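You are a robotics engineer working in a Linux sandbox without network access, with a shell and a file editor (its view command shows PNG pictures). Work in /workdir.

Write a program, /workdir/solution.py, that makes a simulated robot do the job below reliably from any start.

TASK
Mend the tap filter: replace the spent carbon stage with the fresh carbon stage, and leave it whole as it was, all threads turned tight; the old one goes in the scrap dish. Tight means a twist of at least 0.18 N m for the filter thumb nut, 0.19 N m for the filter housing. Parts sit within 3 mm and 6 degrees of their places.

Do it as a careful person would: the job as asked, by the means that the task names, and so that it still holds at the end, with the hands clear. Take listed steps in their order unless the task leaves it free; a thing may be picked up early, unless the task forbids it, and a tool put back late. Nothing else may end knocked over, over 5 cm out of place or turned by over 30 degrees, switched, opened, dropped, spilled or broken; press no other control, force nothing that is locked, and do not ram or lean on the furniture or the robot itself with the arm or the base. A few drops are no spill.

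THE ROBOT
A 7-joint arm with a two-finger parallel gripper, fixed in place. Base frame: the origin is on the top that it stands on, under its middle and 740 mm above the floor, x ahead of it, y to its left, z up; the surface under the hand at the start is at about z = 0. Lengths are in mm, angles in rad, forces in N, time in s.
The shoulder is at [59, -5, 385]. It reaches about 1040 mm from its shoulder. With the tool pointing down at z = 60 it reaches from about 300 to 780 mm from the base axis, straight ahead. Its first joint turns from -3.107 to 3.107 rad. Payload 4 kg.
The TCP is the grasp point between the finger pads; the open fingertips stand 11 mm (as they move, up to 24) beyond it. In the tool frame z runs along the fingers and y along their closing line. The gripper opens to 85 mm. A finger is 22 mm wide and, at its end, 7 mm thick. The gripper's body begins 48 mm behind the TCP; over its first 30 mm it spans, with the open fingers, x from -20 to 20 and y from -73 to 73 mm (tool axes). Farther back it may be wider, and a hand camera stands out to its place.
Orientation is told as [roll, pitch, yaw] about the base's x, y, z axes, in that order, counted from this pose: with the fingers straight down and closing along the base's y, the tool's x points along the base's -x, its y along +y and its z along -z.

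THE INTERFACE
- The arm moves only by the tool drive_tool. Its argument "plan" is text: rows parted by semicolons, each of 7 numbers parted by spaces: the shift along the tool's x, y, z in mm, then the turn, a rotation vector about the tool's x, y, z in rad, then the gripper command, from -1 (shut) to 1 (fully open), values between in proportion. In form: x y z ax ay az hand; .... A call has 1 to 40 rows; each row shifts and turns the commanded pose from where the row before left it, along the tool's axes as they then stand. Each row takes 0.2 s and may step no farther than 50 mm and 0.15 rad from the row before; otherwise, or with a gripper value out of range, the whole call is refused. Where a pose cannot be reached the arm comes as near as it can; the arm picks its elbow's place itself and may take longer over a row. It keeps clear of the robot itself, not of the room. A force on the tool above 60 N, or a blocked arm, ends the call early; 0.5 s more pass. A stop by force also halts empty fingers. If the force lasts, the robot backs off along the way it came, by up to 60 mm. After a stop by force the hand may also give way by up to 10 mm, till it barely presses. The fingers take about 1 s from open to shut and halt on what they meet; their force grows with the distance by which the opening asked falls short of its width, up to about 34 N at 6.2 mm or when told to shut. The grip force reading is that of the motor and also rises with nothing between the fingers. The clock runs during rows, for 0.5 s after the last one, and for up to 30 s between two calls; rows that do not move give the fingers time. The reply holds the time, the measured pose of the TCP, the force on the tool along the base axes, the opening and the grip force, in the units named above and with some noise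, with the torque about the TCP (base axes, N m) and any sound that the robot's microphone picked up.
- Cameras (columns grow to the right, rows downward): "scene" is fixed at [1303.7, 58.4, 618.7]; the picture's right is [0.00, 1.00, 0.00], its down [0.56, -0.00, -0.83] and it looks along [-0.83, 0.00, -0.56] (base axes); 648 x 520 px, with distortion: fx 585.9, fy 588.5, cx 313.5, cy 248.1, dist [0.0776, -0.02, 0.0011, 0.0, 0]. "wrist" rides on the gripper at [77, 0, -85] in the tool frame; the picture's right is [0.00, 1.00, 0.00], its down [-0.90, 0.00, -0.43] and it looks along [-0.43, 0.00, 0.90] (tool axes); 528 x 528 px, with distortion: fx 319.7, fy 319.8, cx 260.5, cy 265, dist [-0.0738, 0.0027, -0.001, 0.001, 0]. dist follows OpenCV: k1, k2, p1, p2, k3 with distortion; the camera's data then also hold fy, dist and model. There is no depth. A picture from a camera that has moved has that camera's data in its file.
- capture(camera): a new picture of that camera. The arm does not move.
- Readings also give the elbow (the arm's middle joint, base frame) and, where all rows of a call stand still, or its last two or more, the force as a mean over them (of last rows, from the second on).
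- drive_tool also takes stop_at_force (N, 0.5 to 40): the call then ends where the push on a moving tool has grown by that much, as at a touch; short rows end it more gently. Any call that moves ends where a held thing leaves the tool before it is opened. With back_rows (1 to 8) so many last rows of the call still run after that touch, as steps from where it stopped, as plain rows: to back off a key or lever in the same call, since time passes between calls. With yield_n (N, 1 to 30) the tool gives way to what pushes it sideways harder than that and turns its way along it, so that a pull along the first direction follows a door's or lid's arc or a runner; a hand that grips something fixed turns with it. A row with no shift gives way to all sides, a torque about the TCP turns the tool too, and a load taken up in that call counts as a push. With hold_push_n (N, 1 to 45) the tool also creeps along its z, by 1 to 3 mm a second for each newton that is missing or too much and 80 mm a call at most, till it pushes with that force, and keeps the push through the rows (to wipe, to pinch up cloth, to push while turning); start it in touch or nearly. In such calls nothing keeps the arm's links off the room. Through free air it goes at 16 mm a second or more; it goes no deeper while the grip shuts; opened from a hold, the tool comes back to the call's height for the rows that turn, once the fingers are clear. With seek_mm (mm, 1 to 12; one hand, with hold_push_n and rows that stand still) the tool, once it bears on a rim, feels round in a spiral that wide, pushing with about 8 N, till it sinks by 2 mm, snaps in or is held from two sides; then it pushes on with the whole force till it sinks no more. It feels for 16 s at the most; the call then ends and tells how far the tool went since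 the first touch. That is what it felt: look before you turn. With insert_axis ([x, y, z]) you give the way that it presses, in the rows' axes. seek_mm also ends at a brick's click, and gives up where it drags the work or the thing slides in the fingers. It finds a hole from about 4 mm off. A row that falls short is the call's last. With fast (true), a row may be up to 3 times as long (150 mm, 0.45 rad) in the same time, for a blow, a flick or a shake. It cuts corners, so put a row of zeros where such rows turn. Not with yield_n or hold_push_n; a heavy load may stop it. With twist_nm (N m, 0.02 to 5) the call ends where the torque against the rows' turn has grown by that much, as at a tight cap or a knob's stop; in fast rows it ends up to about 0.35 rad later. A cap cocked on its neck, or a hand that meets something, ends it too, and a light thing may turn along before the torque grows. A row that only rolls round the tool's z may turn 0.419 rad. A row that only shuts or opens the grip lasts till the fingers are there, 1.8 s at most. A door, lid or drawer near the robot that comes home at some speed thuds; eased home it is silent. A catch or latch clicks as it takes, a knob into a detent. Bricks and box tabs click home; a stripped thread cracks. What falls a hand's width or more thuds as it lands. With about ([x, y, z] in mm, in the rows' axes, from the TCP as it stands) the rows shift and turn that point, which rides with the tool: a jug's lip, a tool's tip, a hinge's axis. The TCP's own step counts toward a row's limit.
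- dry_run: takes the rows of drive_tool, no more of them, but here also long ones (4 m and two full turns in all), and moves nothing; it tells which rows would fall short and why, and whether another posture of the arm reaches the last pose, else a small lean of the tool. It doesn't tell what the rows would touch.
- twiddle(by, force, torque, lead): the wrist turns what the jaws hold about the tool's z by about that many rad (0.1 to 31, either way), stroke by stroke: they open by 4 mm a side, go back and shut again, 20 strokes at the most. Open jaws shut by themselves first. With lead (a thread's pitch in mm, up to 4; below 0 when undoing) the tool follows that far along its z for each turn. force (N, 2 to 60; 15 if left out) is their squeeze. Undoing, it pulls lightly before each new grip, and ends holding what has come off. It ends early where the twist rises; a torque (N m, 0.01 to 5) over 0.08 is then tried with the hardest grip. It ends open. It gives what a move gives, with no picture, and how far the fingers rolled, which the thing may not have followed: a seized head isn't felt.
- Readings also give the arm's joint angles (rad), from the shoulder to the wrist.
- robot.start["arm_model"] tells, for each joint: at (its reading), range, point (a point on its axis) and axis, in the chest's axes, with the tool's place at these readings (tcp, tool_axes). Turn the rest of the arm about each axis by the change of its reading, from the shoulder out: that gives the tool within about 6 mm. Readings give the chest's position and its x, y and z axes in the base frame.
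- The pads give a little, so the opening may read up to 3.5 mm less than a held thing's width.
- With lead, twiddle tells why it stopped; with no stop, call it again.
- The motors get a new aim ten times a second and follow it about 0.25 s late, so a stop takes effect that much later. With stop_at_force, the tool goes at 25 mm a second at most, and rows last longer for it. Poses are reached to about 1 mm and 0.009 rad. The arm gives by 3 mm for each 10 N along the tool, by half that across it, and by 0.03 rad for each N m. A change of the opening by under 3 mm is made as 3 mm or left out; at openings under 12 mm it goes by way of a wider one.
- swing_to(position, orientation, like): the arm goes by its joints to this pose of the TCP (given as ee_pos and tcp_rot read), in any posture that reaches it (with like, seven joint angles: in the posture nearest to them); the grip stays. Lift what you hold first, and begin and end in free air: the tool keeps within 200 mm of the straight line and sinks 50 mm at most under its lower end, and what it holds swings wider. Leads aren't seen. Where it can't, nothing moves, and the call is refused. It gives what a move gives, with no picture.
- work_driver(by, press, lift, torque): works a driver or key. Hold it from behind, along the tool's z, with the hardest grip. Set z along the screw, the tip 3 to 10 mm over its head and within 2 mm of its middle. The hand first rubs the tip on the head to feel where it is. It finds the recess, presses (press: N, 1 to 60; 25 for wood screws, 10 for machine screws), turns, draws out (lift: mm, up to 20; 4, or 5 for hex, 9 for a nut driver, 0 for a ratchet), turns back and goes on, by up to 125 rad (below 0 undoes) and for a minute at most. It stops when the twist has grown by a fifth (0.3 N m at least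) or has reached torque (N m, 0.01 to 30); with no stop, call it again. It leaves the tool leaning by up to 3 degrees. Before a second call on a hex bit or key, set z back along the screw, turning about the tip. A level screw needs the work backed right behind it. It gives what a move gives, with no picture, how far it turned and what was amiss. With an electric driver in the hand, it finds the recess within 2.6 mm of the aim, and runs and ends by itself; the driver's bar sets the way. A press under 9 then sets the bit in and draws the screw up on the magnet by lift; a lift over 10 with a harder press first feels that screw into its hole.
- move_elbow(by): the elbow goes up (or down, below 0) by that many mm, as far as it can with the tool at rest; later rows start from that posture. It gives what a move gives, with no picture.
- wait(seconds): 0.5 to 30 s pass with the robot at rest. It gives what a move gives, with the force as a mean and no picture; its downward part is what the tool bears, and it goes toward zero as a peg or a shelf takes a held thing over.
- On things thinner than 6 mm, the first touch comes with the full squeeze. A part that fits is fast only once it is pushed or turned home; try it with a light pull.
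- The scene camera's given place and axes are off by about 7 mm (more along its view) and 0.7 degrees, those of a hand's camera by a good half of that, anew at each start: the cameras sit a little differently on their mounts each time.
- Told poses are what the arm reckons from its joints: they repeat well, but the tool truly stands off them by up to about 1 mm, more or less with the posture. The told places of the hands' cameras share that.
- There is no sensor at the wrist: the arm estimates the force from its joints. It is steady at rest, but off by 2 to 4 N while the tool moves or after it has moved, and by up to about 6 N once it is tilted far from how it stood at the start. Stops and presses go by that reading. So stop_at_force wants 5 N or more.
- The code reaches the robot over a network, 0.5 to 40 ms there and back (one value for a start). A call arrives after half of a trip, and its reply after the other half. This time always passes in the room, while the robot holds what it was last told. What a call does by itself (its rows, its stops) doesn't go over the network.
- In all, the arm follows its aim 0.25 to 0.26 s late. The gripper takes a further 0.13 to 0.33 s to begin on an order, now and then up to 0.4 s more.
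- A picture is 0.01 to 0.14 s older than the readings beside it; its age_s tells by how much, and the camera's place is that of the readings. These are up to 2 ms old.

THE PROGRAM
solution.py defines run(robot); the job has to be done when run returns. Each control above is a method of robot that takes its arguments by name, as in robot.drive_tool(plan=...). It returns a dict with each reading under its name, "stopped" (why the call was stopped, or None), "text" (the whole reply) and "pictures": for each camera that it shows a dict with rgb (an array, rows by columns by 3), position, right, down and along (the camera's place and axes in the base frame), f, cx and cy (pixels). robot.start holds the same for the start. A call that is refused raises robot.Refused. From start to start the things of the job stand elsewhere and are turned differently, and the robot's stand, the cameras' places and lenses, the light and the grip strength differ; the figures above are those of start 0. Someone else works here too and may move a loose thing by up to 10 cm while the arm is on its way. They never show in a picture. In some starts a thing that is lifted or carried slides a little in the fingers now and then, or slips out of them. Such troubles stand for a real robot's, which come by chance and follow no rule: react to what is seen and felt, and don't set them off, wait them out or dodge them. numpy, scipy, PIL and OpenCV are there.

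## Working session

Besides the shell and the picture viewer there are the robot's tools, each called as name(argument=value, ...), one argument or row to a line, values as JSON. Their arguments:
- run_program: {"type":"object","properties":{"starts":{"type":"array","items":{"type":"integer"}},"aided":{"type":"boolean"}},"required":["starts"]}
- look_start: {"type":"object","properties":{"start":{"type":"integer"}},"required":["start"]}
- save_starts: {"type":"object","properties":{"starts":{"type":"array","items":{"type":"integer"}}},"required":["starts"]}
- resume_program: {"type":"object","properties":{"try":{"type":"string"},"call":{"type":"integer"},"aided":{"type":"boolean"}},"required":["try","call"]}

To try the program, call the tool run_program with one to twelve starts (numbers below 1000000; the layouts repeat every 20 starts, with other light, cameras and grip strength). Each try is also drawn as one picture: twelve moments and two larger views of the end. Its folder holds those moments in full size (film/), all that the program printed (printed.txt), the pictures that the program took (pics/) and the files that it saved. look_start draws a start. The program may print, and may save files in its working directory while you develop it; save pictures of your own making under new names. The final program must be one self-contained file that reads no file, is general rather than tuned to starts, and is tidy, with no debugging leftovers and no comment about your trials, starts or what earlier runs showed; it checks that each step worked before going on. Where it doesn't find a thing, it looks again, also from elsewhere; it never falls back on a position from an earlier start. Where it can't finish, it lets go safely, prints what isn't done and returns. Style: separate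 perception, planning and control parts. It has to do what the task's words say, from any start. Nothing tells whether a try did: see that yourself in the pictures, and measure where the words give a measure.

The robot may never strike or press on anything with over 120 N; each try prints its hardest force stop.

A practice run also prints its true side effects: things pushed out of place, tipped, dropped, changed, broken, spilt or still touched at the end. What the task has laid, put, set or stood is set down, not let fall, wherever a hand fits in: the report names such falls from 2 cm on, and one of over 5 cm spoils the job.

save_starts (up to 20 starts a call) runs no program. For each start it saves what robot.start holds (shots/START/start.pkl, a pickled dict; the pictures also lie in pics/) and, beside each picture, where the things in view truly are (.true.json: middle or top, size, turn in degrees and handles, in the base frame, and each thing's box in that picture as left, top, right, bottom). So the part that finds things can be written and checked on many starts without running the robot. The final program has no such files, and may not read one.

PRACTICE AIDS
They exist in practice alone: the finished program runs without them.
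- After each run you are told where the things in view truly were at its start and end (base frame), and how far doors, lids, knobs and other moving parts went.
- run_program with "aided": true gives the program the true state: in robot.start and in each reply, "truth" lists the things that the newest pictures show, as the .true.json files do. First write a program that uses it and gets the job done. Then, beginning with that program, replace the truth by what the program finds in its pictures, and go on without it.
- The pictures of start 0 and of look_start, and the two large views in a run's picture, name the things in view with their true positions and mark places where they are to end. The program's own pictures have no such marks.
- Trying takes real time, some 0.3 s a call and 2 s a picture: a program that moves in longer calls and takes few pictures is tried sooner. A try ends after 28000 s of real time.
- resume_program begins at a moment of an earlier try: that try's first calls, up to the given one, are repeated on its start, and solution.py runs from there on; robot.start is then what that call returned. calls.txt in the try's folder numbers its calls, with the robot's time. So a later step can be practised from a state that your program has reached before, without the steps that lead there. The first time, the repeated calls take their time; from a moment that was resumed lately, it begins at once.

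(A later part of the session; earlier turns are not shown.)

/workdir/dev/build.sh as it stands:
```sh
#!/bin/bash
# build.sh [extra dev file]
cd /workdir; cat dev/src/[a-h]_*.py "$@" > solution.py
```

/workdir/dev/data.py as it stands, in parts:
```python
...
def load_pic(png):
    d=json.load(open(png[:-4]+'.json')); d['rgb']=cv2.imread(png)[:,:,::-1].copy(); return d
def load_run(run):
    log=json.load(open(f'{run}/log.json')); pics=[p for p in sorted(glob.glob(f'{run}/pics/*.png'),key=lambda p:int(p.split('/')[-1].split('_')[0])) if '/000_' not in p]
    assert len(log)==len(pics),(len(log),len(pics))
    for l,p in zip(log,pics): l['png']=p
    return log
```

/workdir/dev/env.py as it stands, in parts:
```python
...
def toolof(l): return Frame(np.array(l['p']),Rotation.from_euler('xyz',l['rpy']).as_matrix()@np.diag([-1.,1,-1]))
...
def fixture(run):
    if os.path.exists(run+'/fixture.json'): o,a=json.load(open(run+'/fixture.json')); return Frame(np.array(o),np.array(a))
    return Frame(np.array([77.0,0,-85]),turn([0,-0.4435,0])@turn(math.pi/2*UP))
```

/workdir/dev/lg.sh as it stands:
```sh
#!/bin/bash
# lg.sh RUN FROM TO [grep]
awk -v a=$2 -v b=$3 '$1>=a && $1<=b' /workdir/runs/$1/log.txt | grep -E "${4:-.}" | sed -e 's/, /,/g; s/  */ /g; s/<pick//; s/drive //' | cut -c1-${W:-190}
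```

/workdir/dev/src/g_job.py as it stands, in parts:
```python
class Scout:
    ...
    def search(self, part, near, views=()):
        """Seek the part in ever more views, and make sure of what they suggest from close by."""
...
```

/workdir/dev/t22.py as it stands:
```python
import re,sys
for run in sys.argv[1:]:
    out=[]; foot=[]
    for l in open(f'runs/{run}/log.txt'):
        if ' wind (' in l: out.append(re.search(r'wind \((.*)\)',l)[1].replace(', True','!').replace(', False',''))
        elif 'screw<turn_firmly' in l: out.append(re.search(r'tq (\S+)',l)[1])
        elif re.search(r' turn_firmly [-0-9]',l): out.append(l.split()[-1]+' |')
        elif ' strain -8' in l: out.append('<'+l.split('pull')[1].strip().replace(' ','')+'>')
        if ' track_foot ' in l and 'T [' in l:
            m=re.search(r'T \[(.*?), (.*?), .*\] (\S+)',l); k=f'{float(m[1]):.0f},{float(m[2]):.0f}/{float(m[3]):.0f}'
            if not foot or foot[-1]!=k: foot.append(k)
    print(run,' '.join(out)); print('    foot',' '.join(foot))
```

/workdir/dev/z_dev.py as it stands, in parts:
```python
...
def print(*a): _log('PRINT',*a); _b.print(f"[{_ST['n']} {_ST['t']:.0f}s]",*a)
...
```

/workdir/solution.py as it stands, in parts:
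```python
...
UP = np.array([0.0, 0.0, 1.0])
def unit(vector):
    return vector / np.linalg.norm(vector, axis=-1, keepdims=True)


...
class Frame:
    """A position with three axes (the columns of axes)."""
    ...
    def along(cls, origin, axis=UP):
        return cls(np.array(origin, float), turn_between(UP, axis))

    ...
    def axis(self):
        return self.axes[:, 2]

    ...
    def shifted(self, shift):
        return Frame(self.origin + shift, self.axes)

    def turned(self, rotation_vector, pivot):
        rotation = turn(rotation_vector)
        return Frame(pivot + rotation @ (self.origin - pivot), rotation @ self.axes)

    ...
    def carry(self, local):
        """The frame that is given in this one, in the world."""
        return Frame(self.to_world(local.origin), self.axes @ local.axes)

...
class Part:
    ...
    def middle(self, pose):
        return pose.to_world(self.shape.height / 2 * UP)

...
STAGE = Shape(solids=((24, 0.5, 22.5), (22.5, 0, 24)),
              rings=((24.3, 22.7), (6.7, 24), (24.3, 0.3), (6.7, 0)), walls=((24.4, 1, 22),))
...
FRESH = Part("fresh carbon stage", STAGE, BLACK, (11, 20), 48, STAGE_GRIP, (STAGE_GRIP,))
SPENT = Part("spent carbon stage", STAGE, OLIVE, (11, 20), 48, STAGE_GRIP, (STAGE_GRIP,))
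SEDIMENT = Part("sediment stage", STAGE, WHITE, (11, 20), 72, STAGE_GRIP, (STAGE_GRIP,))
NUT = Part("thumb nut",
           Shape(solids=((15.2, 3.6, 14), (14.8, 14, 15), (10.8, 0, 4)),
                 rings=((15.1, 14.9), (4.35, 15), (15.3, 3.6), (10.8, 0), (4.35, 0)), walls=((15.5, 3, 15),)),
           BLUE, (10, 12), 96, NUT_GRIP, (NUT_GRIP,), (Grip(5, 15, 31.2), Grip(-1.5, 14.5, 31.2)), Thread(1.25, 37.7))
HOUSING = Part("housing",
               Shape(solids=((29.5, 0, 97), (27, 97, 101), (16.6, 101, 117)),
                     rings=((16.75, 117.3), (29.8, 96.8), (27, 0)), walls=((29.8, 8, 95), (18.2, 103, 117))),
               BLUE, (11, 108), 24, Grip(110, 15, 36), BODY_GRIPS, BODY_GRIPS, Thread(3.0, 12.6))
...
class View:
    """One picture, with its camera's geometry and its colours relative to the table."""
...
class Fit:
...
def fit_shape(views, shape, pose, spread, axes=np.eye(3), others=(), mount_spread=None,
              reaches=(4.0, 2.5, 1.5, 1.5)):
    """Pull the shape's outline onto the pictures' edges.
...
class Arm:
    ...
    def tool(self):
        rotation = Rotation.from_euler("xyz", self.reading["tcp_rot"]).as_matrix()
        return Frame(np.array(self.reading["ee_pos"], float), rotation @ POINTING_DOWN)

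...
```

View /workdir/dev/m719.png

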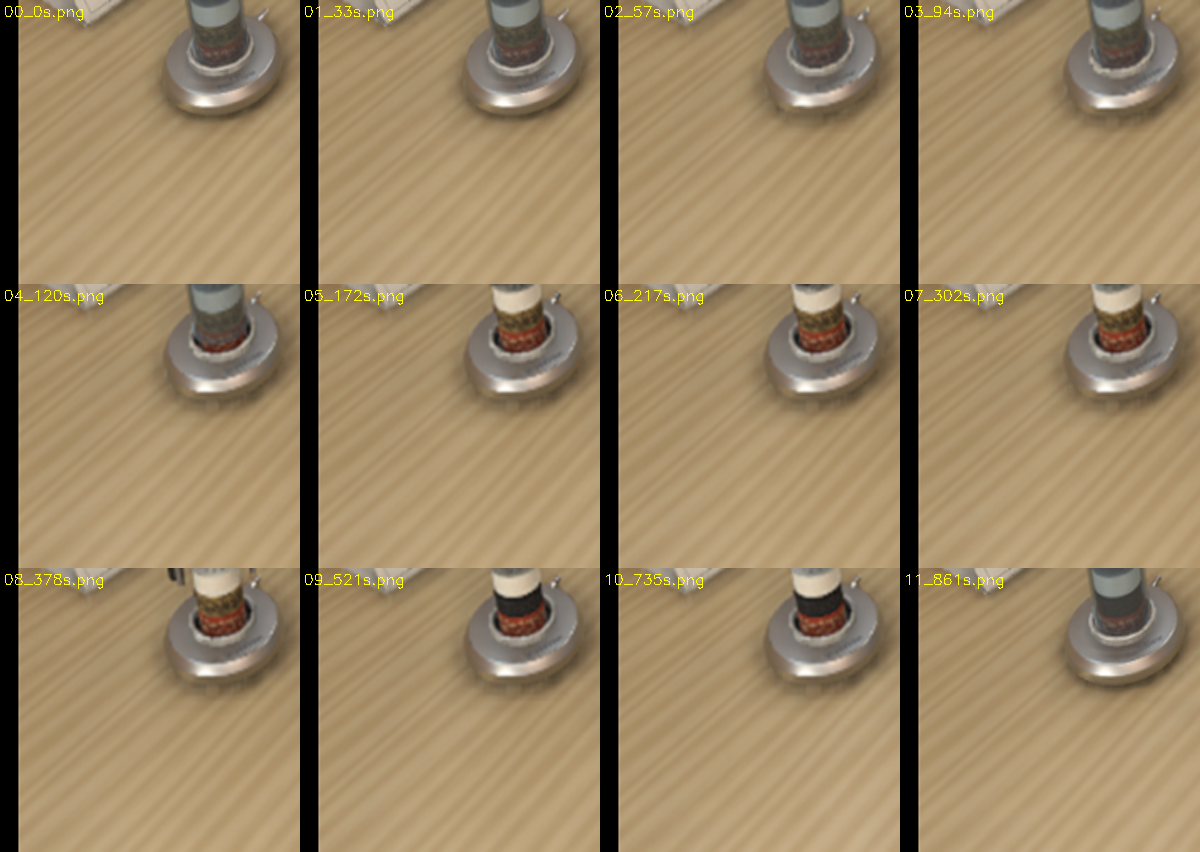

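```bash
cd /workdir; dev/build.sh dev/z_dev.py; python3 - <<'E'
import glob,re
out=[]
for f in sorted(glob.glob('runs/0[2-3]*/log.txt')):
    if f[5:8] not in ('022','029','030','037','038'): continue
    y=[]
    for l in open(f):
        if ' track_foot ' in l and 'T [' in l:
            m=re.search(r'T \[(.*?), (.*?), .*\] (\S+)',l); y.append(float(m[3]))
    d=[round((a-y[0]+180)%360-180) for a in y]
    if d and max(map(abs,d))>=3: out.append(f'{f[5:-8]} {d[:8]} .. {d[-1]}')
print('\n'.join(out))
E
```

```text
022_start14 [0, 3, 3, 3, 3, 3, 3, 3] .. 3
022_start17 [0, -1, -1, -1, -1, -1, -2, -4] .. -4
029_start219 [0, 0, 0, 0, 0, 0, 1, 1] .. 4
030_start216 [0, 0, 1, 1, 1, 1, 1, 6] .. 8
030_start301 [0, 0, 1, 1, 1, 1, 1, 1] .. -5
030_start306 [0, 0, 0, 0, 0, 0, 0, 0] .. 4
037_start407 [0, 2, 4, 4, 4, 4, 4, 4] .. 4
037_start410 [0, 0, 0, 0, 0, 0, 0, -1] .. -3
037_start426 [0, 0, 3, 3, 3, 3, 3, 3] .. 2
038_start508 [0, -1, 0, 0, 1, 1, 5, 5] .. 5
038_start516 [0, 0, 0, 1, 4, 4, 2, 2] .. 2
```

run_program(
  starts=[714,719],
  aided=true,
)

```text
start 714: the program ran to its end; ended at 1008 s after 613 calls; force stops 0; side effects: none; picture: runs/048_start714/film.png
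truly, at the start (base frame, mm): filter foot middle [424.0, 273.0, 62.0], turned -46.0 degrees; mineral stage middle [406.0, 260.0, 36.0], turned -46.0 degrees; fresh carbon stage middle [681.0, 137.0, 12.0], turned 12.0 degrees; sediment stage middle [406.0, 260.0, 84.0], turned -46.0 degrees; filter thumb nut middle [406.0, 260.0, 103.0], turned -46.0 degrees; filter housing middle [406.0, 260.0, 83.0], turned -46.0 degrees; spent carbon stage middle [406.0, 260.0, 60.0], turned -46.0 degrees; filter scrap top [729.0, 283.0, 5.0], turned 10.0 degrees; scrap dish middle [729.0, 283.0, 13.0], turned 10.0 degrees
truly, at the end (base frame, mm): filter foot middle [423.0, 267.0, 62.0], turned -45.0 degrees; mineral stage middle [404.0, 253.0, 36.0], turned -45.0 degrees; fresh carbon stage middle [404.0, 253.0, 60.0], turned -34.0 degrees; sediment stage middle [404.0, 253.0, 84.0], turned -61.0 degrees; filter thumb nut middle [404.0, 253.0, 103.0], turned -56.0 degrees; filter housing middle [404.0, 253.0, 83.0], turned -32.0 degrees; spent carbon stage middle [728.0, 280.0, 17.0], turned -121.0 degrees; filter scrap top [729.0, 283.0, 5.0], turned 10.0 degrees; leaflet middle [615.0, 555.0, 133.0], turned -1.0 degrees
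[303 431s] Spent carbon stage: stopped in row 7: the held thing left the tool; the commanded pose is now the measured one.
[396 553s] Thumb nut: it has twisted in the fingers.
[425 589s] Thumb nut: it has twisted in the fingers.
[463 644s] Thumb nut: it has twisted in the fingers.
[553 889s] Thumb nut: tight at 0.36 N m.
[608 1001s] Housing: tight at 0.39 N m.
[613 1008s] The filter is mended.

start 719: the program ran to its end; ended at 972 s after 587 calls; force stops 0; side effects: none; picture: runs/048_start719/film.png
truly, at the start (base frame, mm): filter foot middle [525.0, -354.0, 62.0], turned 106.0 degrees; mineral stage middle [547.0, -351.0, 36.0], turned 106.0 degrees; fresh carbon stage middle [434.0, -225.0, 12.0], turned 12.0 degrees; sediment stage middle [547.0, -351.0, 84.0], turned 106.0 degrees; filter thumb nut middle [547.0, -351.0, 103.0], turned 106.0 degrees; filter housing middle [547.0, -351.0, 83.0], turned 106.0 degrees; spent carbon stage middle [547.0, -351.0, 60.0], turned 106.0 degrees; filter scrap top [564.0, -38.0, 5.0], turned 171.0 degrees; leaflet middle [229.0, -409.0, 133.0], turned 132.0 degrees; scrap dish middle [564.0, -38.0, 13.0], turned 171.0 degrees
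truly, at the end (base frame, mm): filter foot middle [522.0, -351.0, 62.0], turned 108.0 degrees; mineral stage middle [545.0, -347.0, 36.0], turned 106.0 degrees; fresh carbon stage middle [545.0, -347.0, 60.0], turned 57.0 degrees; sediment stage middle [544.0, -347.0, 84.0], turned 126.0 degrees; filter thumb nut middle [544.0, -347.0, 103.0], turned -128.0 degrees; filter housing middle [544.0, -347.0, 83.0], turned -96.0 degrees; spent carbon stage middle [564.0, -37.0, 17.0], turned 151.0 degrees; filter scrap top [564.0, -38.0, 5.0], turned 171.0 degrees; leaflet middle [229.0, -409.0, 133.0], turned 132.0 degrees; scrap dish middle [564.0, -38.0, 13.0], turned 171.0 degrees
[444 743s] Thumb nut: tight at 0.31 N m.
[462 762s] Housing: stopped in row 8: the held thing left the tool; the commanded pose is now the measured one.
[582 964s] Housing: tight at 0.45 N m.
[587 972s] The filter is mended.
```

```bash
cd /workdir; python3 dev/t22.py 048_start714 048_start719 | cut -c1-700; grep "fit_held thumb" runs/048_start714/log.txt | cut -c1-200; W=190 dev/lg.sh 048_start719 44 92 "screw|strain |track_foot" | head -60
cat > dev/t44.py <<'E'
import sys,re; sys.path.insert(0,'dev')
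from env import *
from multiprocessing import Pool
P={p.name:p for p in (HOUSING,NUT,FRESH,SPENT,SEDIMENT)}
if not os.path.exists('dev/held2.pkl'):
    C=[]
    for run in sorted(glob.glob('runs/02[2-9]_*')+glob.glob('runs/03[0-9]_*')+glob.glob('runs/04[0128]_*')):
        if not os.path.exists(run+'/fixture.json'): continue
        L=load_run(run); m=np.array(json.load(open(run+'/mount.json'))); fix=fixture(run); pic=None; hold=None
        for line in open(run+'/log.txt'):
            w=line.split()
            if len(w)>3 and w[2]=='PIC': pic=int(w[3])
            g=re.search(r'  take (\[.*?\]) ax (\[.*?\])',line)
            if g: hold=Frame.along(json.loads(g[1]),unit(np.array(json.loads(g[2]))))
            g=re.search(r'fit_held (.*?) slid.* T (\[.*?\]) tilt (\d+)',line)
            if g and hold: C.append((run[5:],w[0],g[1],L[pic],m,fix.origin,fix.axes,hold.origin,hold.axes,np.array(json.loads(g[2])),int(g[3])))
    pickle.dump(C,open('dev/held2.pkl','wb'))
C=pickle.load(open('dev/held2.pkl','rb'))
def one(c):
    run,call,name,l,m,fo,fa,ho,ha,T,tilt=c
    t=toolof(l); part=P[name]; hold=Frame(ho,ha); w=t.carry(hold)
    fold=lambda a:min(a,180-a) if part.shape is STAGE else a
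    moved=np.linalg.norm(part.middle(w)-T); dt=abs(fold(math.degrees(w.tilt))-fold(tilt))
    view=View(load_pic(l['png']),t.carry(Frame(fo,fa)),m,t,l['gap'])
    def best(guesses, spread, axes, reaches):
        return max((fit_shape([view], part.shape, view.tool.carry(guess), spread, axes=axes, reaches=reaches) for guess in guesses), key=lambda fit: fit.support)
    down = view.tool.axes.T @ -UP
    kept = best([hold], [0.4, 0.4, 0.4, 0, 0, 0], np.eye(3), (2.5, 1.5, 1.5))
    slid = best([hold.shifted(slide * down) for slide in (-4, 0, 4, 8, 12, 16)], [0.4, 0.4, 3, 0, 0, 0], np.eye(3), (5, 2.5, 1.5, 1.5))
    fit = slid if slid.support > kept.support + 0.07 else Fit(view.tool.carry(hold), kept.support, kept.mount)
    err=lambda f:f'{f.support:.2f} e {np.linalg.norm(part.middle(f.pose)-T):.1f} {fold(math.degrees(f.pose.tilt))-fold(tilt):+.0f}'
    if fit.support<0.65:
        guesses = [hold.turned([0, pitch, 0], 13 * UP).shifted(slide * down) for pitch in np.arange(-1, 1.01, 0.1) for slide in (0, 6, 12)]
        guesses += [hold.shifted([aside, 0, 0] + slide * down) for aside in (-4, 4) for slide in (0, 5, 11)]
        tw = best(guesses, [2.5, 0.5, 2.5, 0, 0.05, 0], view.tool.axes, (8, 4, 2.5, 1.5))
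        ang=math.acos(min(1,tw.pose.axis@w.axis))
        return f'{run[:3]}_{run[9:]} {call} {name[:5]} ax {hold.axis[2]:.2f} moved {moved:.1f} {dt:.0f} | kept {kept.support:.2f} fit {err(fit)} | tw {err(tw)} by {ang:.2f}'+(' TAKEN' if tw.support>max(fit.support+0.1,0.6) else '')
with Pool(8) as p: R=p.map(one,C)
print(len(C)); print('\n'.join(r for r in R if r))
E
OMP_NUM_THREADS=1 timeout 560 python3 dev/t44.py > /tmp/t44.txt; head -1 /tmp/t44.txt; wc -l /tmp/t44.txt; grep TAKEN /tmp/t44.txt
```

```text
048_start714 17.977 17.314! <-7.3idle[-1.46,-0.06]> 0.21 0.39 0.42 0.27 0.2 0.2 0.15 0.21 0.28 0.16 0.15 0.11 0.04 0.01 0.17 0.21 0.28 0.16 0.26 0.22 0.22 0.42 0.4 0.45 0.3620208766762668 | 9.669! <-8.9idle[-1.59,-0.02]> 0.3 0.26 0.31 0.37 0.54 0.43 0.36 0.39035492861601523 |
    foot 406,260/-46 406,259/-45 406,258/-44 405,256/-42 405,255/-44 406,254/-44 405,254/-44 405,253/-45 404,253/-45
048_start719 17.628 16.965! <-8.5idle[-0.1,-0.06]> 0.2 0.18 0.28 0.28 0.28 0.34 0.28 0.07 0.12 0.13 0.11 0.04 0.15 0.22 0.14 0.16 0.26 0.19 0.35 0.15 0.2 0.3 0.25 0.29 0.31183064455083087 | 9.163! <-8.8idle[-0.04,-0.09]> 0.29 0.25 0.19 0.36 0.37 0.51 0.57 0.4527356789205608 |
    foot 547,-351/106 549,-352/108 549,-352/107 549,-352/108 544,-347/108 545,-347/108
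 257  374.4   fit_held thumb nut slid=True 0.77 [1.3, 0.1, 22.0] ax [-0.0, -0.0, -1.0] was [0.0, 0.0, 25.0] T [279.0, 336.0, 50.0] tilt 0 yaw 60.0 TH [0.8, -0.4, 23.0]
 396  553.2   fit_held thumb nut slid=True 0.78 [-1.2, 0.1, 24.6] ax [0.072, -0.002, -0.997] was [-0.4, 0.0, 24.7] T [405.0, 254.0, 135.0] tilt 0 yaw -15.0 TH [-0.9, -0.3, 25.0]
 400  561.1   fit_held thumb nut slid=False 0.76 [-1.2, 0.1, 24.6] ax [0.072, -0.002, -0.997] was [-1.2, 0.1, 24.6] T [280.0, 336.0, 49.0] tilt 4 yaw 30.0 TH [-0.9, 0.4, 24.8]
 425  589.1   fit_held thumb nut slid=True 0.82 [-1.1, 0.2, 20.5] ax [0.072, -0.005, -0.997] was [-0.1, 0.2, 24.6] T [405.0, 254.0, 140.0] tilt 0 yaw -45.0 TH [-0.6, -0.3, 20.4]
 463  644.5   fit_held thumb nut slid=True 0.74 [-0.5, 0.1, 23.9] ax [0.074, -0.0, -0.997] was [-0.9, -0.0, 24.5] T [405.0, 256.0, 136.0] tilt 0 yaw 15.0 TH [0.0, -0.5, 23.4]
 467  652.0   fit_held thumb nut slid=False 0.74 [-0.5, 0.1, 23.9] ax [0.074, 0.0, -0.997] was [-0.5, 0.1, 23.9] T [279.0, 336.0, 50.0] tilt 4 yaw 60.0 TH [0.1, -0.2, 23.7]
 492  680.2   fit_held thumb nut slid=False 0.66 [0.1, 0.1, 25.2] ax [0.002, 0.0, -1.0] was [0.1, 0.1, 25.2] T [404.0, 254.0, 135.0] tilt 1 yaw -15.0 TH [-0.2, -0.2, 25.1]
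 46 57.5 strain<unscrew p [547.8,-350.4,148.4] r [-0.002,0.0,0.525] F [0.2,2.7,4.0] tq 0.0 g 35.5 j [0.2,-1.8] 
 47 58.4 strain<unscrew p [547.8,-350.4,148.3] r [-0.002,0.0,0.525] F [-0.2,3.1,5.7] tq 0.0 g 35.5 j [0.2,-1.8] 
 47 58.4 strain -5.5 True pull -5.2 idle [-0.52,-0.03]
 48 61.5 screw<unscrew p [547.1,-350.4,148.8] r [-0.002,0.0,1.419] F [-2.9,2.0,6.7] tq -0.09 g 35.5 j [0.0,-1.1] 
 49 62.4 strain<unscrew p [547.1,-350.4,148.8] r [-0.002,0.0,1.419] F [-1.9,1.2,2.0] tq -0.08 g 35.5 j [0.0,-1.1] 
 50 63.3 strain<unscrew p [547.1,-350.4,148.8] r [-0.002,0.0,1.421] F [-1.7,0.7,-3.2] tq -0.08 g 35.5 j [0.0,-1.1] 
 51 64.2 strain<unscrew p [547.1,-350.4,148.8] r [-0.002,0.0,1.421] F [-1.9,0.5,-6.1] tq -0.08 g 35.5 j [0.0,-1.1] 
 51 64.2 strain 5.5 True pull 6.6 idle [-0.52,-0.03]
 52 67.5 screw<unscrew p [548.1,-351.6,150.5] r [0.002,-0.004,-2.065] F [1.5,-1.9,-7.5] tq -0.06 g 35.5 j [-0.6,1.3] {'twist_nm': 0.35}
 52 67.5 strain 8.5 True pull 8.0 idle [-0.52,-0.03]
 53 69.8 set_fingers<regrip<unscrew p [548.3,-352.2,150.3] r [0.0,-0.004,-2.063] F [-0.3,1.5,0.4] tq 0.02 g 49.3 j [-0.6,1.3] 
 54 73.6 screw<regrip<unscrew p [548.1,-349.8,153.1] r [-0.005,0.005,0.814] F [0.6,1.7,0.6] tq 0.01 g 49.3 j [0.3,-1.5] 
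 56 74.6 PIC 15 from_hand<regrip<unscrew
 56 74.6 track_foot 0.93 [548.9,-351.5,0.0] T [549.0,-352.0,36.0] 108.0
 57 75.4 move<regrip<unscrew p [549.6,-350.6,149.5] r [-0.003,0.005,0.817] F [-0.1,2.0,0.4] tq -0.09 g 49.3 j [0.3,-1.5] 
 58 77.4 set_fingers<regrip<unscrew p [549.6,-350.4,149.9] r [-0.003,0.005,0.817] F [-0.7,2.3,0.8] tq -0.09 g 36.0 j [0.3,-1.5] 
 60 79.3 strain<unscrew p [549.5,-350.4,150.0] r [-0.003,0.005,0.817] F [0.9,4.0,-4.1] tq -0.1 g 36.0 j [0.3,-1.5] 
 60 79.3 strain 5.5 True pull 4.6 idle [-0.5,-0.03]
 61 83.1 screw<unscrew p [548.1,-352.8,151.4] r [-0.003,-0.005,-2.066] F [-1.6,0.2,-4.0] tq -0.13 g 36.0 j [-0.6,1.4] {'twist_nm': 0.35}
 62 84.0 strain<unscrew p [548.1,-352.8,151.5] r [-0.002,-0.005,-2.066] F [-1.2,0.1,-5.8] tq -0.12 g 36.0 j [-0.6,1.4] 
 63 84.9 strain<unscrew p [548.1,-352.7,151.5] r [-0.002,-0.005,-2.066] F [-0.8,-0.1,-7.3] tq -0.11 g 36.0 j [-0.6,1.4] 
 63 84.9 strain 8.5 True pull 7.8 idle [-0.5,-0.03]
 64 87.1 set_fingers<regrip<unscrew p [548.2,-352.8,151.5] r [-0.004,-0.004,-2.065] F [-0.5,2.5,0.6] tq -0.15 g 48.8 j [-0.6,1.4] 
 65 90.8 screw<regrip<unscrew p [548.9,-351.5,155.4] r [-0.007,0.003,0.81] F [0.3,1.5,0.6] tq -0.04 g 48.8 j [0.3,-1.5] 
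 67 91.8 PIC 16 from_hand<regrip<unscrew
 67 91.8 track_foot 0.94 [548.8,-351.8,0.0] T [549.0,-352.0,36.0] 108.0
 68 92.6 move<regrip<unscrew p [549.2,-351.4,151.8] r [-0.007,0.004,0.815] F [0.3,1.0,1.1] tq 0.06 g 48.8 j [0.3,-1.5] 
 69 94.4 set_fingers<regrip<unscrew p [548.9,-351.1,152.2] r [-0.005,0.003,0.814] F [-0.6,1.9,1.8] tq 0.07 g 35.5 j [0.3,-1.5] 
 71 96.4 strain<unscrew p [548.9,-351.1,152.2] r [-0.005,0.004,0.815] F [1.2,0.7,-3.2] tq 0.08 g 35.5 j [0.3,-1.5] 
 72 97.3 strain<unscrew p [548.8,-351.1,152.2] r [-0.005,0.004,0.815] F [1.8,0.2,-6.5] tq 0.09 g 35.5 j [0.3,-1.5] 
 73 98.2 strain<unscrew p [548.9,-351.1,152.2] r [-0.005,0.004,0.815] F [1.0,0.7,-4.7] tq 0.08 g 35.5 j [0.3,-1.5] 
 73 98.2 strain 5.5 True pull 5.3 idle [-0.56,-0.02]
 74 103.9 screw<unscrew p [548.3,-351.9,153.9] r [-0.004,0.0,-2.067] F [-2.2,3.4,-3.6] tq -0.03 g 35.5 j [-0.5,1.4] {'twist_nm': 0.35}
 75 104.8 strain<unscrew p [548.2,-351.9,153.9] r [-0.004,0.0,-2.069] F [1.1,1.5,-7.1] tq 0.03 g 35.5 j [-0.5,1.4] 
 75 104.8 strain 8.5 True pull 7.7 idle [-0.56,-0.02]
 76 106.8 set_fingers<regrip<unscrew p [548.4,-352.0,154.0] r [-0.004,0.0,-2.069] F [-0.1,1.9,0.5] tq -0.14 g 49.6 j [-0.5,1.4] 
 77 110.7 screw<regrip<unscrew p [549.3,-351.7,157.2] r [-0.002,0.002,0.812] F [-0.4,1.3,1.0] tq 0.02 g 49.6 j [0.3,-1.5] 
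 79 111.7 PIC 17 from_hand<regrip<unscrew
 79 111.7 track_foot 0.93 [549.1,-351.7,0.0] T [549.0,-352.0,36.0] 108.0
 80 112.5 move<regrip<unscrew p [549.3,-351.8,153.4] r [0.0,0.002,0.814] F [0.5,1.2,0.4] tq -0.06 g 49.6 j [0.3,-1.5] 
 81 113.8 set_fingers<regrip<unscrew p [549.0,-351.4,153.4] r [0.002,0.002,0.815] F [-0.5,1.9,1.1] tq -0.05 g 35.5 j [0.3,-1.5] 
 83 115.8 strain<unscrew p [548.9,-351.4,153.4] r [0.0,0.002,0.814] F [0.9,0.8,-4.1] tq -0.06 g 35.5 j [0.3,-1.5] 
 83 115.8 strain 5.5 True pull 4.6 idle [-0.55,-0.03]
 84 119.5 screw<unscrew p [549.3,-351.4,157.0] r [0.002,0.002,-2.063] F [-0.4,0.4,-0.5] tq -0.07 g 35.5 j [-0.5,1.4] {'twist_nm': 0.35}
 85 120.4 strain<unscrew p [549.1,-351.2,160.0] r [0.002,0.002,-2.067] F [-1.0,1.1,0.1] tq -0.01 g 35.5 j [-0.5,1.4] 
 86 121.3 strain<unscrew p [549.2,-351.1,161.5] r [0.002,0.002,-2.067] F [-1.2,0.9,-0.7] tq -0.05 g 35.5 j [-0.5,1.4] 
 86 121.3 strain 8.5 False pull 1.2 idle [-0.55,-0.03]
0 /tmp/t44.txtTraceback (most recent call last):
  File "/workdir/dev/t44.py", line 9, in <module>
    L=load_run(run); m=np.array(json.load(open(run+'/mount.json'))); fix=fixture(run); pic=None; hold=None
  File "/workdir/dev/data.py", line 6, in load_run
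    assert len(log)==len(pics),(len(log),len(pics))
           ^^^^^^^^^^^^^^^^^^^
AssertionError: (73, 74)
```

```bash
cd /workdir; for r in 048_start719 048_start714; do n=$(grep -n " wind (" runs/$r/log.txt | sed -n 2p | cut -d: -f1); echo == $r; sed -n "$((n-3)),$((n+48))p" runs/$r/log.txt | grep -v -E "PIC|track_foot|rest<" | sed -E 's/screw<turn_firmly<tighten//; s/, /,/g' | cut -c1-170 | head -44; done
sed -i 's/^        L=load_run(run); m=/        try: L=load_run(run)\n        except AssertionError: continue\n        m=/' dev/t44.py; OMP_NUM_THREADS=1 timeout 500 python3 dev/t44.py > /tmp/t44.txt; head -1 /tmp/t44.txt; wc -l /tmp/t44.txt; grep TAKEN /tmp/t44.txt
```

```text
== 048_start719
 409  711.8 twidd wind<tighten<screw_on p [544.1,-347.1,120.9] r [-0.002,-0.019,0.243] F [-0.2,1.3,0.4] tq -0.09 g 46.7 j [0.6,-1.9] {'by': 31.0,'force': 22.0,'torque': 0
 410  713.4 drive screw<unwind<wind p [544.3,-346.8,121.0] r [-0.012,-0.012,1.175] F [0.3,2.3,0.1] tq -0.1 g 46.7 j [0.4,-1.1] 
 410  713.4   wind (16.965,True)
 411  714.6 drive set_fingers<regrip<tighten p [544.5,-347.0,120.5] r [-0.014,-0.012,1.174] F [0.4,1.9,0.4] tq -0.06 g 44.0 j [0.4,-1.1] 
 412  717.9 drive screw<regrip<tighten p [544.4,-347.1,120.5] r [0.016,0.01,-2.058] F [0.7,0.9,0.6] tq -0.15 g 44.0 j [-0.4,1.5] 
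 414  719.0   track thumb nut True (0.54,0.54) [544.7,-347.3,96.2] ax [0.0,0.0,1.0] T [544.0,-347.0,103.0] tilt 0 yaw -107.0
 415  719.8 drive move<regrip<tighten p [544.5,-347.6,120.8] r [0.005,-0.002,-2.063] F [1.0,1.2,0.8] tq -0.02 g 44.0 j [-0.3,1.5] 
 416  721.6 drive set_fingers<regrip<tighten p [544.1,-347.4,121.0] r [0.003,-0.003,-2.063] F [0.1,2.1,1.6] tq -0.04 g 31.7 j [-0.3,1.5] 
 418  723.5 drive strain<turn_firmly<tighten p [544.1,-347.4,120.9] r [0.002,-0.001,-2.061] F [-0.5,2.5,4.1] tq -0.04 g 31.7 j [-0.3,1.5] 
 419  724.5 drive strain<turn_firmly<tighten p [544.1,-347.4,120.9] r [0.002,-0.001,-2.061] F [-1.1,2.8,6.7] tq -0.02 g 31.7 j [-0.3,1.5] 
 420  725.4 drive strain<turn_firmly<tighten p [544.1,-347.4,120.9] r [0.002,-0.001,-2.061] F [-2.1,3.4,8.6] tq -0.05 g 31.7 j [-0.3,1.5] 
 420  725.4   strain -8.5 True pull -8.5 idle [-0.1,-0.06]
 421  726.1 drive  p [544.1,-347.4,120.9] r [0.001,-0.003,-2.079] F [-2.2,2.9,7.5] tq 0.2 g 31.7 j [-0.3,1.4] 
 422  726.8 drive  p [544.1,-347.4,120.8] r [0.002,-0.003,-2.107] F [-3.4,2.7,7.9] tq 0.18 g 31.7 j [-0.3,1.4] 
 423  727.5 drive  p [544.1,-347.4,120.8] r [0.0,-0.004,-2.142] F [-3.4,3.6,8.7] tq 0.28 g 31.7 j [-0.3,1.4] 
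 424  728.3 drive  p [544.1,-347.4,120.7] r [0.0,-0.005,-2.166] F [-3.3,3.7,8.3] tq 0.28 g 32.0 j [-0.3,1.4] 
 425  729.0 drive  p [544.1,-347.5,120.4] r [-0.002,-0.002,-2.201] F [-3.6,3.8,7.2] tq 0.28 g 32.0 j [-0.3,1.3] 
 426  729.7 drive  p [543.9,-347.7,120.2] r [-0.002,-0.002,-2.229] F [-4.4,3.4,6.4] tq 0.34 g 32.0 j [-0.3,1.3] 
 427  730.4 drive  p [543.9,-347.8,120.0] r [-0.003,-0.002,-2.262] F [-4.6,3.5,5.9] tq 0.28 g 32.0 j [-0.3,1.3] 
 428  731.1 drive  p [543.9,-347.6,119.9] r [0.0,0.0,-2.295] F [-3.6,3.5,5.4] tq 0.07 g 31.7 j [-0.3,1.3] 
 429  731.9 drive  p [543.8,-347.8,119.7] r [-0.004,-0.002,-2.323] F [-3.9,3.8,6.1] tq 0.12 g 31.7 j [-0.3,1.2] 
 430  732.6 drive  p [543.8,-347.5,119.8] r [0.0,0.0,-2.358] F [-4.3,3.5,5.0] tq 0.13 g 31.7 j [-0.3,1.2] 
 431  733.3 drive  p [543.8,-347.5,119.7] r [-0.002,-0.001,-2.388] F [-3.7,3.2,5.0] tq 0.11 g 31.7 j [-0.3,1.2] 
 432  734.0 drive  p [543.9,-347.4,119.6] r [-0.004,-0.003,-2.419] F [-3.4,4.4,4.6] tq 0.04 g 31.2 j [-0.3,1.2] 
 433  734.8 drive  p [543.9,-347.3,119.4] r [0.0,0.0,-2.447] F [-0.7,2.7,3.5] tq 0.15 g 31.2 j [-0.3,1.1] 
 434  735.5 drive  p [544.0,-347.2,119.4] r [-0.002,-0.002,-2.473] F [-2.8,3.4,4.5] tq 0.22 g 30.7 j [-0.2,1.1] 
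 435  736.2 drive  p [544.1,-347.1,119.4] r [0.0,0.0,-2.501] F [-2.2,2.0,3.4] tq 0.14 g 30.7 j [-0.2,1.1] 
 436  736.9 drive  p [544.1,-347.1,119.4] r [0.0,0.0,-2.533] F [-2.9,2.4,1.8] tq 0.16 g 30.7 j [-0.2,1.1] 
 437  737.6 drive  p [544.1,-347.1,119.4] r [0.0,0.0,-2.564] F [-1.9,2.4,3.1] tq 0.26 g 30.7 j [-0.2,1.0] 
 438  738.3 drive  p [544.2,-347.1,119.4] r [0.0,0.0,-2.592] F [-1.9,2.2,4.1] tq 0.19 g 30.7 j [-0.2,1.0] 
 439  739.1 drive  p [544.2,-347.1,119.4] r [0.0,0.0,-2.623] F [-1.9,2.4,4.5] tq 0.35 g 30.7 j [-0.2,1.0] 
 440  739.8 drive  p [544.2,-347.1,119.4] r [0.0,0.0,-2.651] F [-1.7,2.8,3.3] tq 0.15 g 30.7 j [-0.2,1.0] 
 441  740.5 drive  p [544.2,-347.1,119.4] r [0.0,0.0,-2.681] F [-0.9,2.3,3.4] tq 0.2 g 30.7 j [-0.2,0.9] 
 442  741.2 drive  p [544.2,-347.1,119.4] r [0.0,0.0,-2.711] F [-1.4,1.6,4.3] tq 0.3 g 30.7 j [-0.2,0.9] 
 443  741.9 drive  p [544.2,-347.1,119.4] r [0.0,0.0,-2.74] F [-1.7,1.1,4.0] tq 0.25 g 30.7 j [-0.2,0.9] 
 444  742.6 drive  p [544.2,-347.1,119.4] r [0.0,0.0,-2.77] F [-2.2,0.9,5.3] tq 0.29 g 30.7 j [-0.2,0.9] 
 444  742.6   turn_firmly 0.31183064455083087
 444  742.6 PRINT Thumb nut: tight at 0.31 N m.
 445  744.0 drive set_fingers<release<leave_seated p [544.6,-347.0,116.8] r [0.0,0.0,-2.782] F [-0.5,1.0,4.1] tq -0.01 g 44.8 j [-0.2,0.9] 
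 446  745.5 drive move<rise_to<release p [544.7,-347.4,167.4] r [0.002,0.002,-2.782] F [0.5,0.9,-0.4] tq -0.08 g 44.8 j [-0.2,0.9] 
 448  746.5   track thumb nut True (0.54,0.54) [544.3,-347.1,95.9] ax [0.0,0.0,1.0] T [544.0,-347.0,103.0] tilt 0 yaw -128.0
 448  746.5   plan_grip housing lean [0.0,0.0,0.0] roll 1.7 h 110
 449  748.2 drive set_fingers<hover_over<take p [544.5,-347.3,166.7] r [0.0,0.0,-2.782] F [0.5,1.0,-0.4] tq -0.08 g 54.7 j [-0.2,0.9] 
 450  750.4 drive move<travel<hover_over p [591.5,-196.0,175.1] r [0.004,-0.002,-1.827] F [-0.7,-0.1,-0.2] tq -0.08 g 54.7 j [-0.4,1.4] 
== 048_start714
 519  859.3 twidd wind<tighten<screw_on p [404.4,252.9,120.2] r [-0.002,-0.012,1.398] F [2.0,1.7,2.6] tq -0.23 g 46.8 j [0.5,-1.8] {'by': 31.0,'force': 22.0,'torque': 0.2
 520  860.8 drive screw<unwind<wind p [404.7,252.9,120.3] r [-0.007,-0.007,2.292] F [0.9,-0.6,2.8] tq -0.1 g 46.8 j [0.3,-1.1] 
 520  860.8   wind (17.314,True)
 521  862.0 drive set_fingers<regrip<tighten p [404.7,252.9,120.2] r [-0.007,-0.007,2.283] F [1.1,-0.9,2.7] tq -0.11 g 44.1 j [0.3,-1.1] 
 522  865.5 drive screw<regrip<tighten p [403.9,253.0,120.4] r [0.012,0.004,-0.805] F [1.6,-0.1,1.9] tq 0.08 g 44.1 j [-0.5,1.1] 
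 524  866.5   track thumb nut True (0.53,0.53) [404.4,252.2,95.2] ax [0.0,0.0,1.0] T [404.0,253.0,103.0] tilt 0 yaw -39.0
 525  867.3 drive move<regrip<tighten p [404.9,252.7,120.5] r [0.003,0.002,-0.806] F [2.1,-0.1,1.6] tq -0.06 g 44.1 j [-0.5,1.1] 
 526  868.7 drive set_fingers<regrip<tighten p [404.8,252.6,120.5] r [0.003,0.002,-0.806] F [2.6,0.7,1.9] tq 0.01 g 31.5 j [-0.5,1.1] 
 528  870.6 drive strain<turn_firmly<tighten p [404.8,252.6,120.5] r [0.005,0.002,-0.805] F [2.7,1.4,8.6] tq -0.12 g 31.5 j [-0.5,1.1] 
 529  871.5 drive strain<turn_firmly<tighten p [404.8,252.6,120.4] r [0.005,0.002,-0.805] F [2.3,1.4,8.8] tq -0.01 g 31.5 j [-0.5,1.1] 
 529  871.5   strain -8.5 True pull -7.3 idle [-1.46,-0.06]
 530  872.2 drive  p [404.9,252.5,120.3] r [0.0,-0.002,-0.826] F [1.9,0.6,8.2] tq 0.21 g 31.5 j [-0.5,1.1] 
 531  872.9 drive  p [404.8,252.6,120.2] r [0.002,-0.002,-0.855] F [1.6,-1.2,10.1] tq 0.39 g 31.5 j [-0.5,1.1] 
 532  873.6 drive  p [404.9,252.5,120.0] r [0.002,0.003,-0.887] F [1.6,0.5,8.5] tq 0.42 g 31.5 j [-0.5,1.0] 
 533  874.4 drive  p [404.8,252.5,119.8] r [0.001,0.004,-0.92] F [1.4,0.7,9.9] tq 0.27 g 32.1 j [-0.5,1.0] 
 534  875.1 drive  p [404.8,252.5,119.7] r [0.002,0.002,-0.944] F [1.0,0.7,10.5] tq 0.2 g 32.1 j [-0.5,1.0] 
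 535  875.8 drive  p [404.9,252.5,119.7] r [0.002,0.002,-0.977] F [2.4,0.1,8.5] tq 0.2 g 32.1 j [-0.5,1.0] 
 536  876.5 drive  p [404.9,252.5,119.6] r [0.002,0.002,-1.009] F [2.3,0.0,7.4] tq 0.15 g 32.1 j [-0.5,0.9] 
 537  877.2 drive  p [404.9,252.4,119.5] r [0.002,0.0,-1.037] F [1.6,-0.1,7.3] tq 0.21 g 31.5 j [-0.5,0.9] 
 538  877.9 drive  p [405.0,252.2,119.4] r [0.0,0.0,-1.07] F [2.2,-1.1,9.1] tq 0.28 g 31.5 j [-0.5,0.9] 
 539  878.6 drive  p [405.0,252.1,119.4] r [0.0,0.0,-1.106] F [4.6,-1.2,5.9] tq 0.16 g 31.5 j [-0.5,0.9] 
 540  879.3 drive  p [404.9,252.3,119.5] r [0.0,0.0,-1.135] F [2.6,-1.2,7.6] tq 0.15 g 31.5 j [-0.5,0.8] 
 541  880.0 drive  p [404.9,252.1,119.5] r [0.0,0.0,-1.166] F [2.2,-1.2,9.2] tq 0.11 g 31.2 j [-0.4,0.8] 
 542  880.8 drive  p [404.9,252.0,119.5] r [0.0,0.0,-1.194] F [2.6,-1.1,9.3] tq 0.04 g 31.2 j [-0.4,0.8] 
 543  881.5 drive  p [404.9,252.0,119.5] r [0.0,0.0,-1.218] F [3.9,-2.0,9.1] tq 0.01 g 30.9 j [-0.4,0.8] 
 544  882.2 drive  p [404.8,252.0,119.5] r [0.0,0.0,-1.246] F [2.2,-0.6,8.6] tq 0.17 g 30.9 j [-0.4,0.8] 
 545  882.9 drive  p [404.8,252.0,119.5] r [0.0,0.0,-1.279] F [1.9,-0.6,9.3] tq 0.21 g 30.9 j [-0.4,0.7] 
 546  883.6 drive  p [404.8,252.0,119.5] r [0.0,0.0,-1.307] F [1.7,-0.9,9.8] tq 0.28 g 30.9 j [-0.4,0.7] 
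 547  884.3 drive  p [404.8,252.0,119.5] r [0.0,0.0,-1.335] F [1.6,-0.3,6.8] tq 0.16 g 30.9 j [-0.4,0.7] 
 548  885.0 drive  p [404.6,252.2,119.2] r [0.0,0.0,-1.367] F [1.5,-0.7,7.0] tq 0.26 g 30.9 j [-0.4,0.7] 
 549  885.8 drive  p [404.6,252.2,119.2] r [0.0,0.0,-1.398] F [0.9,-0.4,7.0] tq 0.22 g 30.9 j [-0.4,0.7] 
 550  886.5 drive  p [404.6,252.2,119.2] r [0.0,0.0,-1.429] F [0.3,-1.2,9.5] tq 0.22 g 30.9 j [-0.4,0.6] 
 551  887.2 drive  p [404.5,252.2,119.2] r [0.0,0.0,-1.454] F [0.6,-0.6,7.7] tq 0.42 g 30.9 j [-0.4,0.6] 
 552  887.9 drive  p [404.5,252.2,119.2] r [0.0,0.0,-1.485] F [1.8,-1.0,6.6] tq 0.4 g 30.9 j [-0.4,0.6] 
 553  888.6 drive  p [404.4,252.2,119.2] r [0.0,0.0,-1.513] F [1.7,-1.1,8.3] tq 0.45 g 30.9 j [-0.4,0.6] 
 553  888.6   turn_firmly 0.3620208766762668
 553  888.6 PRINT Thumb nut: tight at 0.36 N m.
 554  890.3 drive set_fingers<release<leave_seated p [404.4,252.2,119.0] r [0.0,0.0,-1.515] F [1.9,-0.3,2.7] tq 0.06 g 44.7 j [-0.4,0.6] 
 555  891.9 drive move<rise_to<release p [404.4,252.6,167.4] r [0.002,0.0,-1.529] F [1.0,-0.3,0.0] tq -0.08 g 44.7 j [-0.4,0.6] 
 557  892.9   track thumb nut True (0.53,0.53) [404.4,253.0,95.6] ax [0.0,0.0,1.0] T [404.0,253.0,103.0] tilt 0 yaw -56.0
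 557  892.9   plan_grip housing lean [0.0,0.0,0.0] roll 1.8 h 110
 558  894.4 drive set_fingers<hover_over<take p [404.4,252.6,167.3] r [0.0,0.0,-1.529] F [1.0,-0.3,-0.0] tq -0.06 g 54.9 j [-0.4,0.6] 
 559  896.2 drive move<travel<hover_over p [519.3,139.3,174.3] r [0.0,0.005,-1.049] F [1.2,2.9,2.4] tq 0.18 g 54.9 j [-0.6,1.4] 
830
62 /tmp/t44.txt
022_14 381 thumb ax -1.00 moved 0.9 0 | kept 0.61 fit 0.61 e 0.9 +0 | tw 0.78 e 0.9 +3 by 0.05 TAKEN
022_17 254 thumb ax -1.00 moved 1.0 0 | kept 0.64 fit 0.64 e 1.0 +0 | tw 0.82 e 1.3 +2 by 0.04 TAKEN
022_18 244 thumb ax -1.00 moved 8.7 0 | kept 0.24 fit 0.24 e 8.7 +0 | tw 0.64 e 3.0 +0 by 0.00 TAKEN
022_18 418 thumb ax -1.00 moved 0.8 0 | kept 0.62 fit 0.62 e 0.8 +0 | tw 0.77 e 0.4 +4 by 0.07 TAKEN
022_6 382 thumb ax -1.00 moved 0.5 0 | kept 0.64 fit 0.64 e 0.5 +0 | tw 0.79 e 0.1 +3 by 0.05 TAKEN
022_7 272 thumb ax -1.00 moved 2.1 0 | kept 0.53 fit 0.63 e 1.7 +0 | tw 0.81 e 0.7 +4 by 0.06 TAKEN
022_8 356 thumb ax -1.00 moved 2.9 0 | kept 0.64 fit 0.64 e 2.9 +0 | tw 0.75 e 1.3 +2 by 0.03 TAKEN
023_109 301 housi ax -0.71 moved 11.9 19 | kept 0.35 fit 0.54 e 11.6 -19 | tw 0.72 e 11.3 -5 by 0.24 TAKEN
023_109 306 housi ax -0.71 moved 15.2 9 | kept 0.29 fit 0.51 e 16.3 +9 | tw 0.80 e 10.0 +2 by 0.41 TAKEN
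023_109 311 housi ax -0.71 moved 14.9 9 | kept 0.26 fit 0.43 e 15.0 +9 | tw 0.76 e 13.2 -3 by 0.32 TAKEN
023_109 316 housi ax -0.71 moved 14.2 9 | kept 0.18 fit 0.42 e 14.8 +9 | tw 0.81 e 6.7 +2 by 0.40 TAKEN
023_109 320 housi ax -0.71 moved 14.8 11 | kept 0.20 fit 0.34 e 15.3 +11 | tw 0.76 e 6.9 -0 by 0.36 TAKEN
023_109 325 housi ax -0.71 moved 14.5 9 | kept 0.22 fit 0.22 e 14.5 +9 | tw 0.73 e 11.9 -2 by 0.33 TAKEN
023_109 330 housi ax -0.71 moved 15.2 9 | kept 0.25 fit 0.48 e 15.5 +9 | tw 0.73 e 7.2 +1 by 0.38 TAKEN
023_109 335 housi ax -0.71 moved 15.0 9 | kept 0.28 fit 0.50 e 15.2 +9 | tw 0.75 e 7.4 +1 by 0.40 TAKEN
023_109 339 housi ax -0.71 moved 14.9 11 | kept 0.29 fit 0.37 e 15.1 +11 | tw 0.91 e 9.5 +3 by 0.41 TAKEN
023_109 344 housi ax -0.71 moved 14.6 10 | kept 0.28 fit 0.28 e 14.6 +10 | tw 0.86 e 9.7 +2 by 0.42 TAKEN
023_109 348 housi ax -0.71 moved 11.7 21 | kept 0.29 fit 0.41 e 6.7 -21 | tw 0.82 e 11.5 -4 by 0.29 TAKEN
023_109 355 housi ax -0.71 moved 11.5 22 | kept 0.30 fit 0.43 e 6.9 -22 | tw 0.82 e 12.4 -2 by 0.35 TAKEN
023_109 362 housi ax -0.71 moved 11.8 22 | kept 0.25 fit 0.35 e 7.5 -22 | tw 0.79 e 13.1 -3 by 0.34 TAKEN
023_109 371 housi ax -0.71 moved 12.0 22 | kept 0.30 fit 0.41 e 6.8 -22 | tw 0.79 e 13.4 -1 by 0.37 TAKEN
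023_109 378 housi ax -0.71 moved 11.9 22 | kept 0.26 fit 0.35 e 8.5 -22 | tw 0.74 e 13.3 -2 by 0.35 TAKEN
023_109 385 housi ax -0.71 moved 11.6 22 | kept 0.25 fit 0.43 e 4.9 -22 | tw 0.82 e 13.4 -1 by 0.36 TAKEN
023_109 393 housi ax -0.71 moved 11.1 25 | kept 0.31 fit 0.43 e 5.0 -25 | tw 0.89 e 6.0 -1 by 0.42 TAKEN
024_111 157 housi ax -0.50 moved 3.0 2 | kept 0.12 fit 0.42 e 1.6 -2 | tw 0.84 e 1.1 +0 by 0.03 TAKEN
027_108 377 thumb ax -1.00 moved 1.0 0 | kept 0.61 fit 0.61 e 1.0 +0 | tw 0.81 e 1.2 +5 by 0.09 TAKEN
029_208 256 thumb ax -1.00 moved 2.7 1 | kept 0.61 fit 0.61 e 2.7 +1 | tw 0.75 e 0.6 +1 by 0.02 TAKEN
029_208 304 spent ax -1.00 moved 1.2 21 | kept 0.19 fit 0.41 e 7.1 -21 | tw 0.92 e 1.4 -1 by 0.34 TAKEN
029_208 311 spent ax -1.00 moved 1.2 18 | kept 0.33 fit 0.33 e 1.2 +18 | tw 0.91 e 0.4 -1 by 0.34 TAKEN
029_208 336 spent ax -1.00 moved 1.5 28 | kept 0.27 fit 0.41 e 7.0 -28 | tw 0.89 e 0.9 +0 by 0.49 TAKEN
029_208 341 spent ax -1.00 moved 2.0 28 | kept 0.39 fit 0.39 e 2.0 -28 | tw 0.92 e 0.6 +0 by 0.49 TAKEN
030_303 369 thumb ax -1.00 moved 0.3 0 | kept 0.64 fit 0.64 e 0.3 +0 | tw 0.77 e 0.3 +3 by 0.06 TAKEN
030_306 259 thumb ax -1.00 moved 2.9 0 | kept 0.65 fit 0.65 e 2.9 +0 | tw 0.80 e 1.3 +2 by 0.03 TAKEN
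030_309 527 thumb ax -1.00 moved 0.5 1 | kept 0.65 fit 0.65 e 0.5 -1 | tw 0.78 e 0.6 +2 by 0.06 TAKEN
030_312 244 thumb ax -1.00 moved 1.3 0 | kept 0.63 fit 0.63 e 1.3 +0 | tw 0.75 e 0.4 +5 by 0.08 TAKEN
030_317 248 thumb ax -1.00 moved 0.9 0 | kept 0.65 fit 0.65 e 0.9 +0 | tw 0.75 e 0.6 +4 by 0.08 TAKEN
037_405 247 thumb ax -1.00 moved 3.5 0 | kept 0.61 fit 0.61 e 3.5 +0 | tw 0.84 e 0.8 +3 by 0.05 TAKEN
039_532 284 thumb ax 0.79 moved 0.7 4 | kept 0.61 fit 0.61 e 0.7 +4 | tw 0.81 e 1.2 -1 by 0.08 TAKEN
042_572 275 housi ax -0.51 moved 3.4 7 | kept 0.50 fit 0.50 e 3.4 -7 | tw 0.66 e 3.0 +1 by 0.13 TAKEN
042_577 124 housi ax -1.00 moved 2.5 5 | kept 0.46 fit 0.46 e 2.5 -5 | tw 0.66 e 6.4 +8 by 0.22 TAKEN
048_714 396 thumb ax -1.00 moved 0.7 0 | kept 0.61 fit 0.61 e 0.7 +0 | tw 0.80 e 0.5 +4 by 0.08 TAKEN
048_714 425 thumb ax -1.00 moved 4.3 0 | kept 0.24 fit 0.63 e 1.6 +0 | tw 0.77 e 0.4 +4 by 0.07 TAKEN
048_714 463 thumb ax -1.00 moved 1.5 0 | kept 0.53 fit 0.53 e 1.5 +0 | tw 0.74 e 0.8 +4 by 0.06 TAKEN
```

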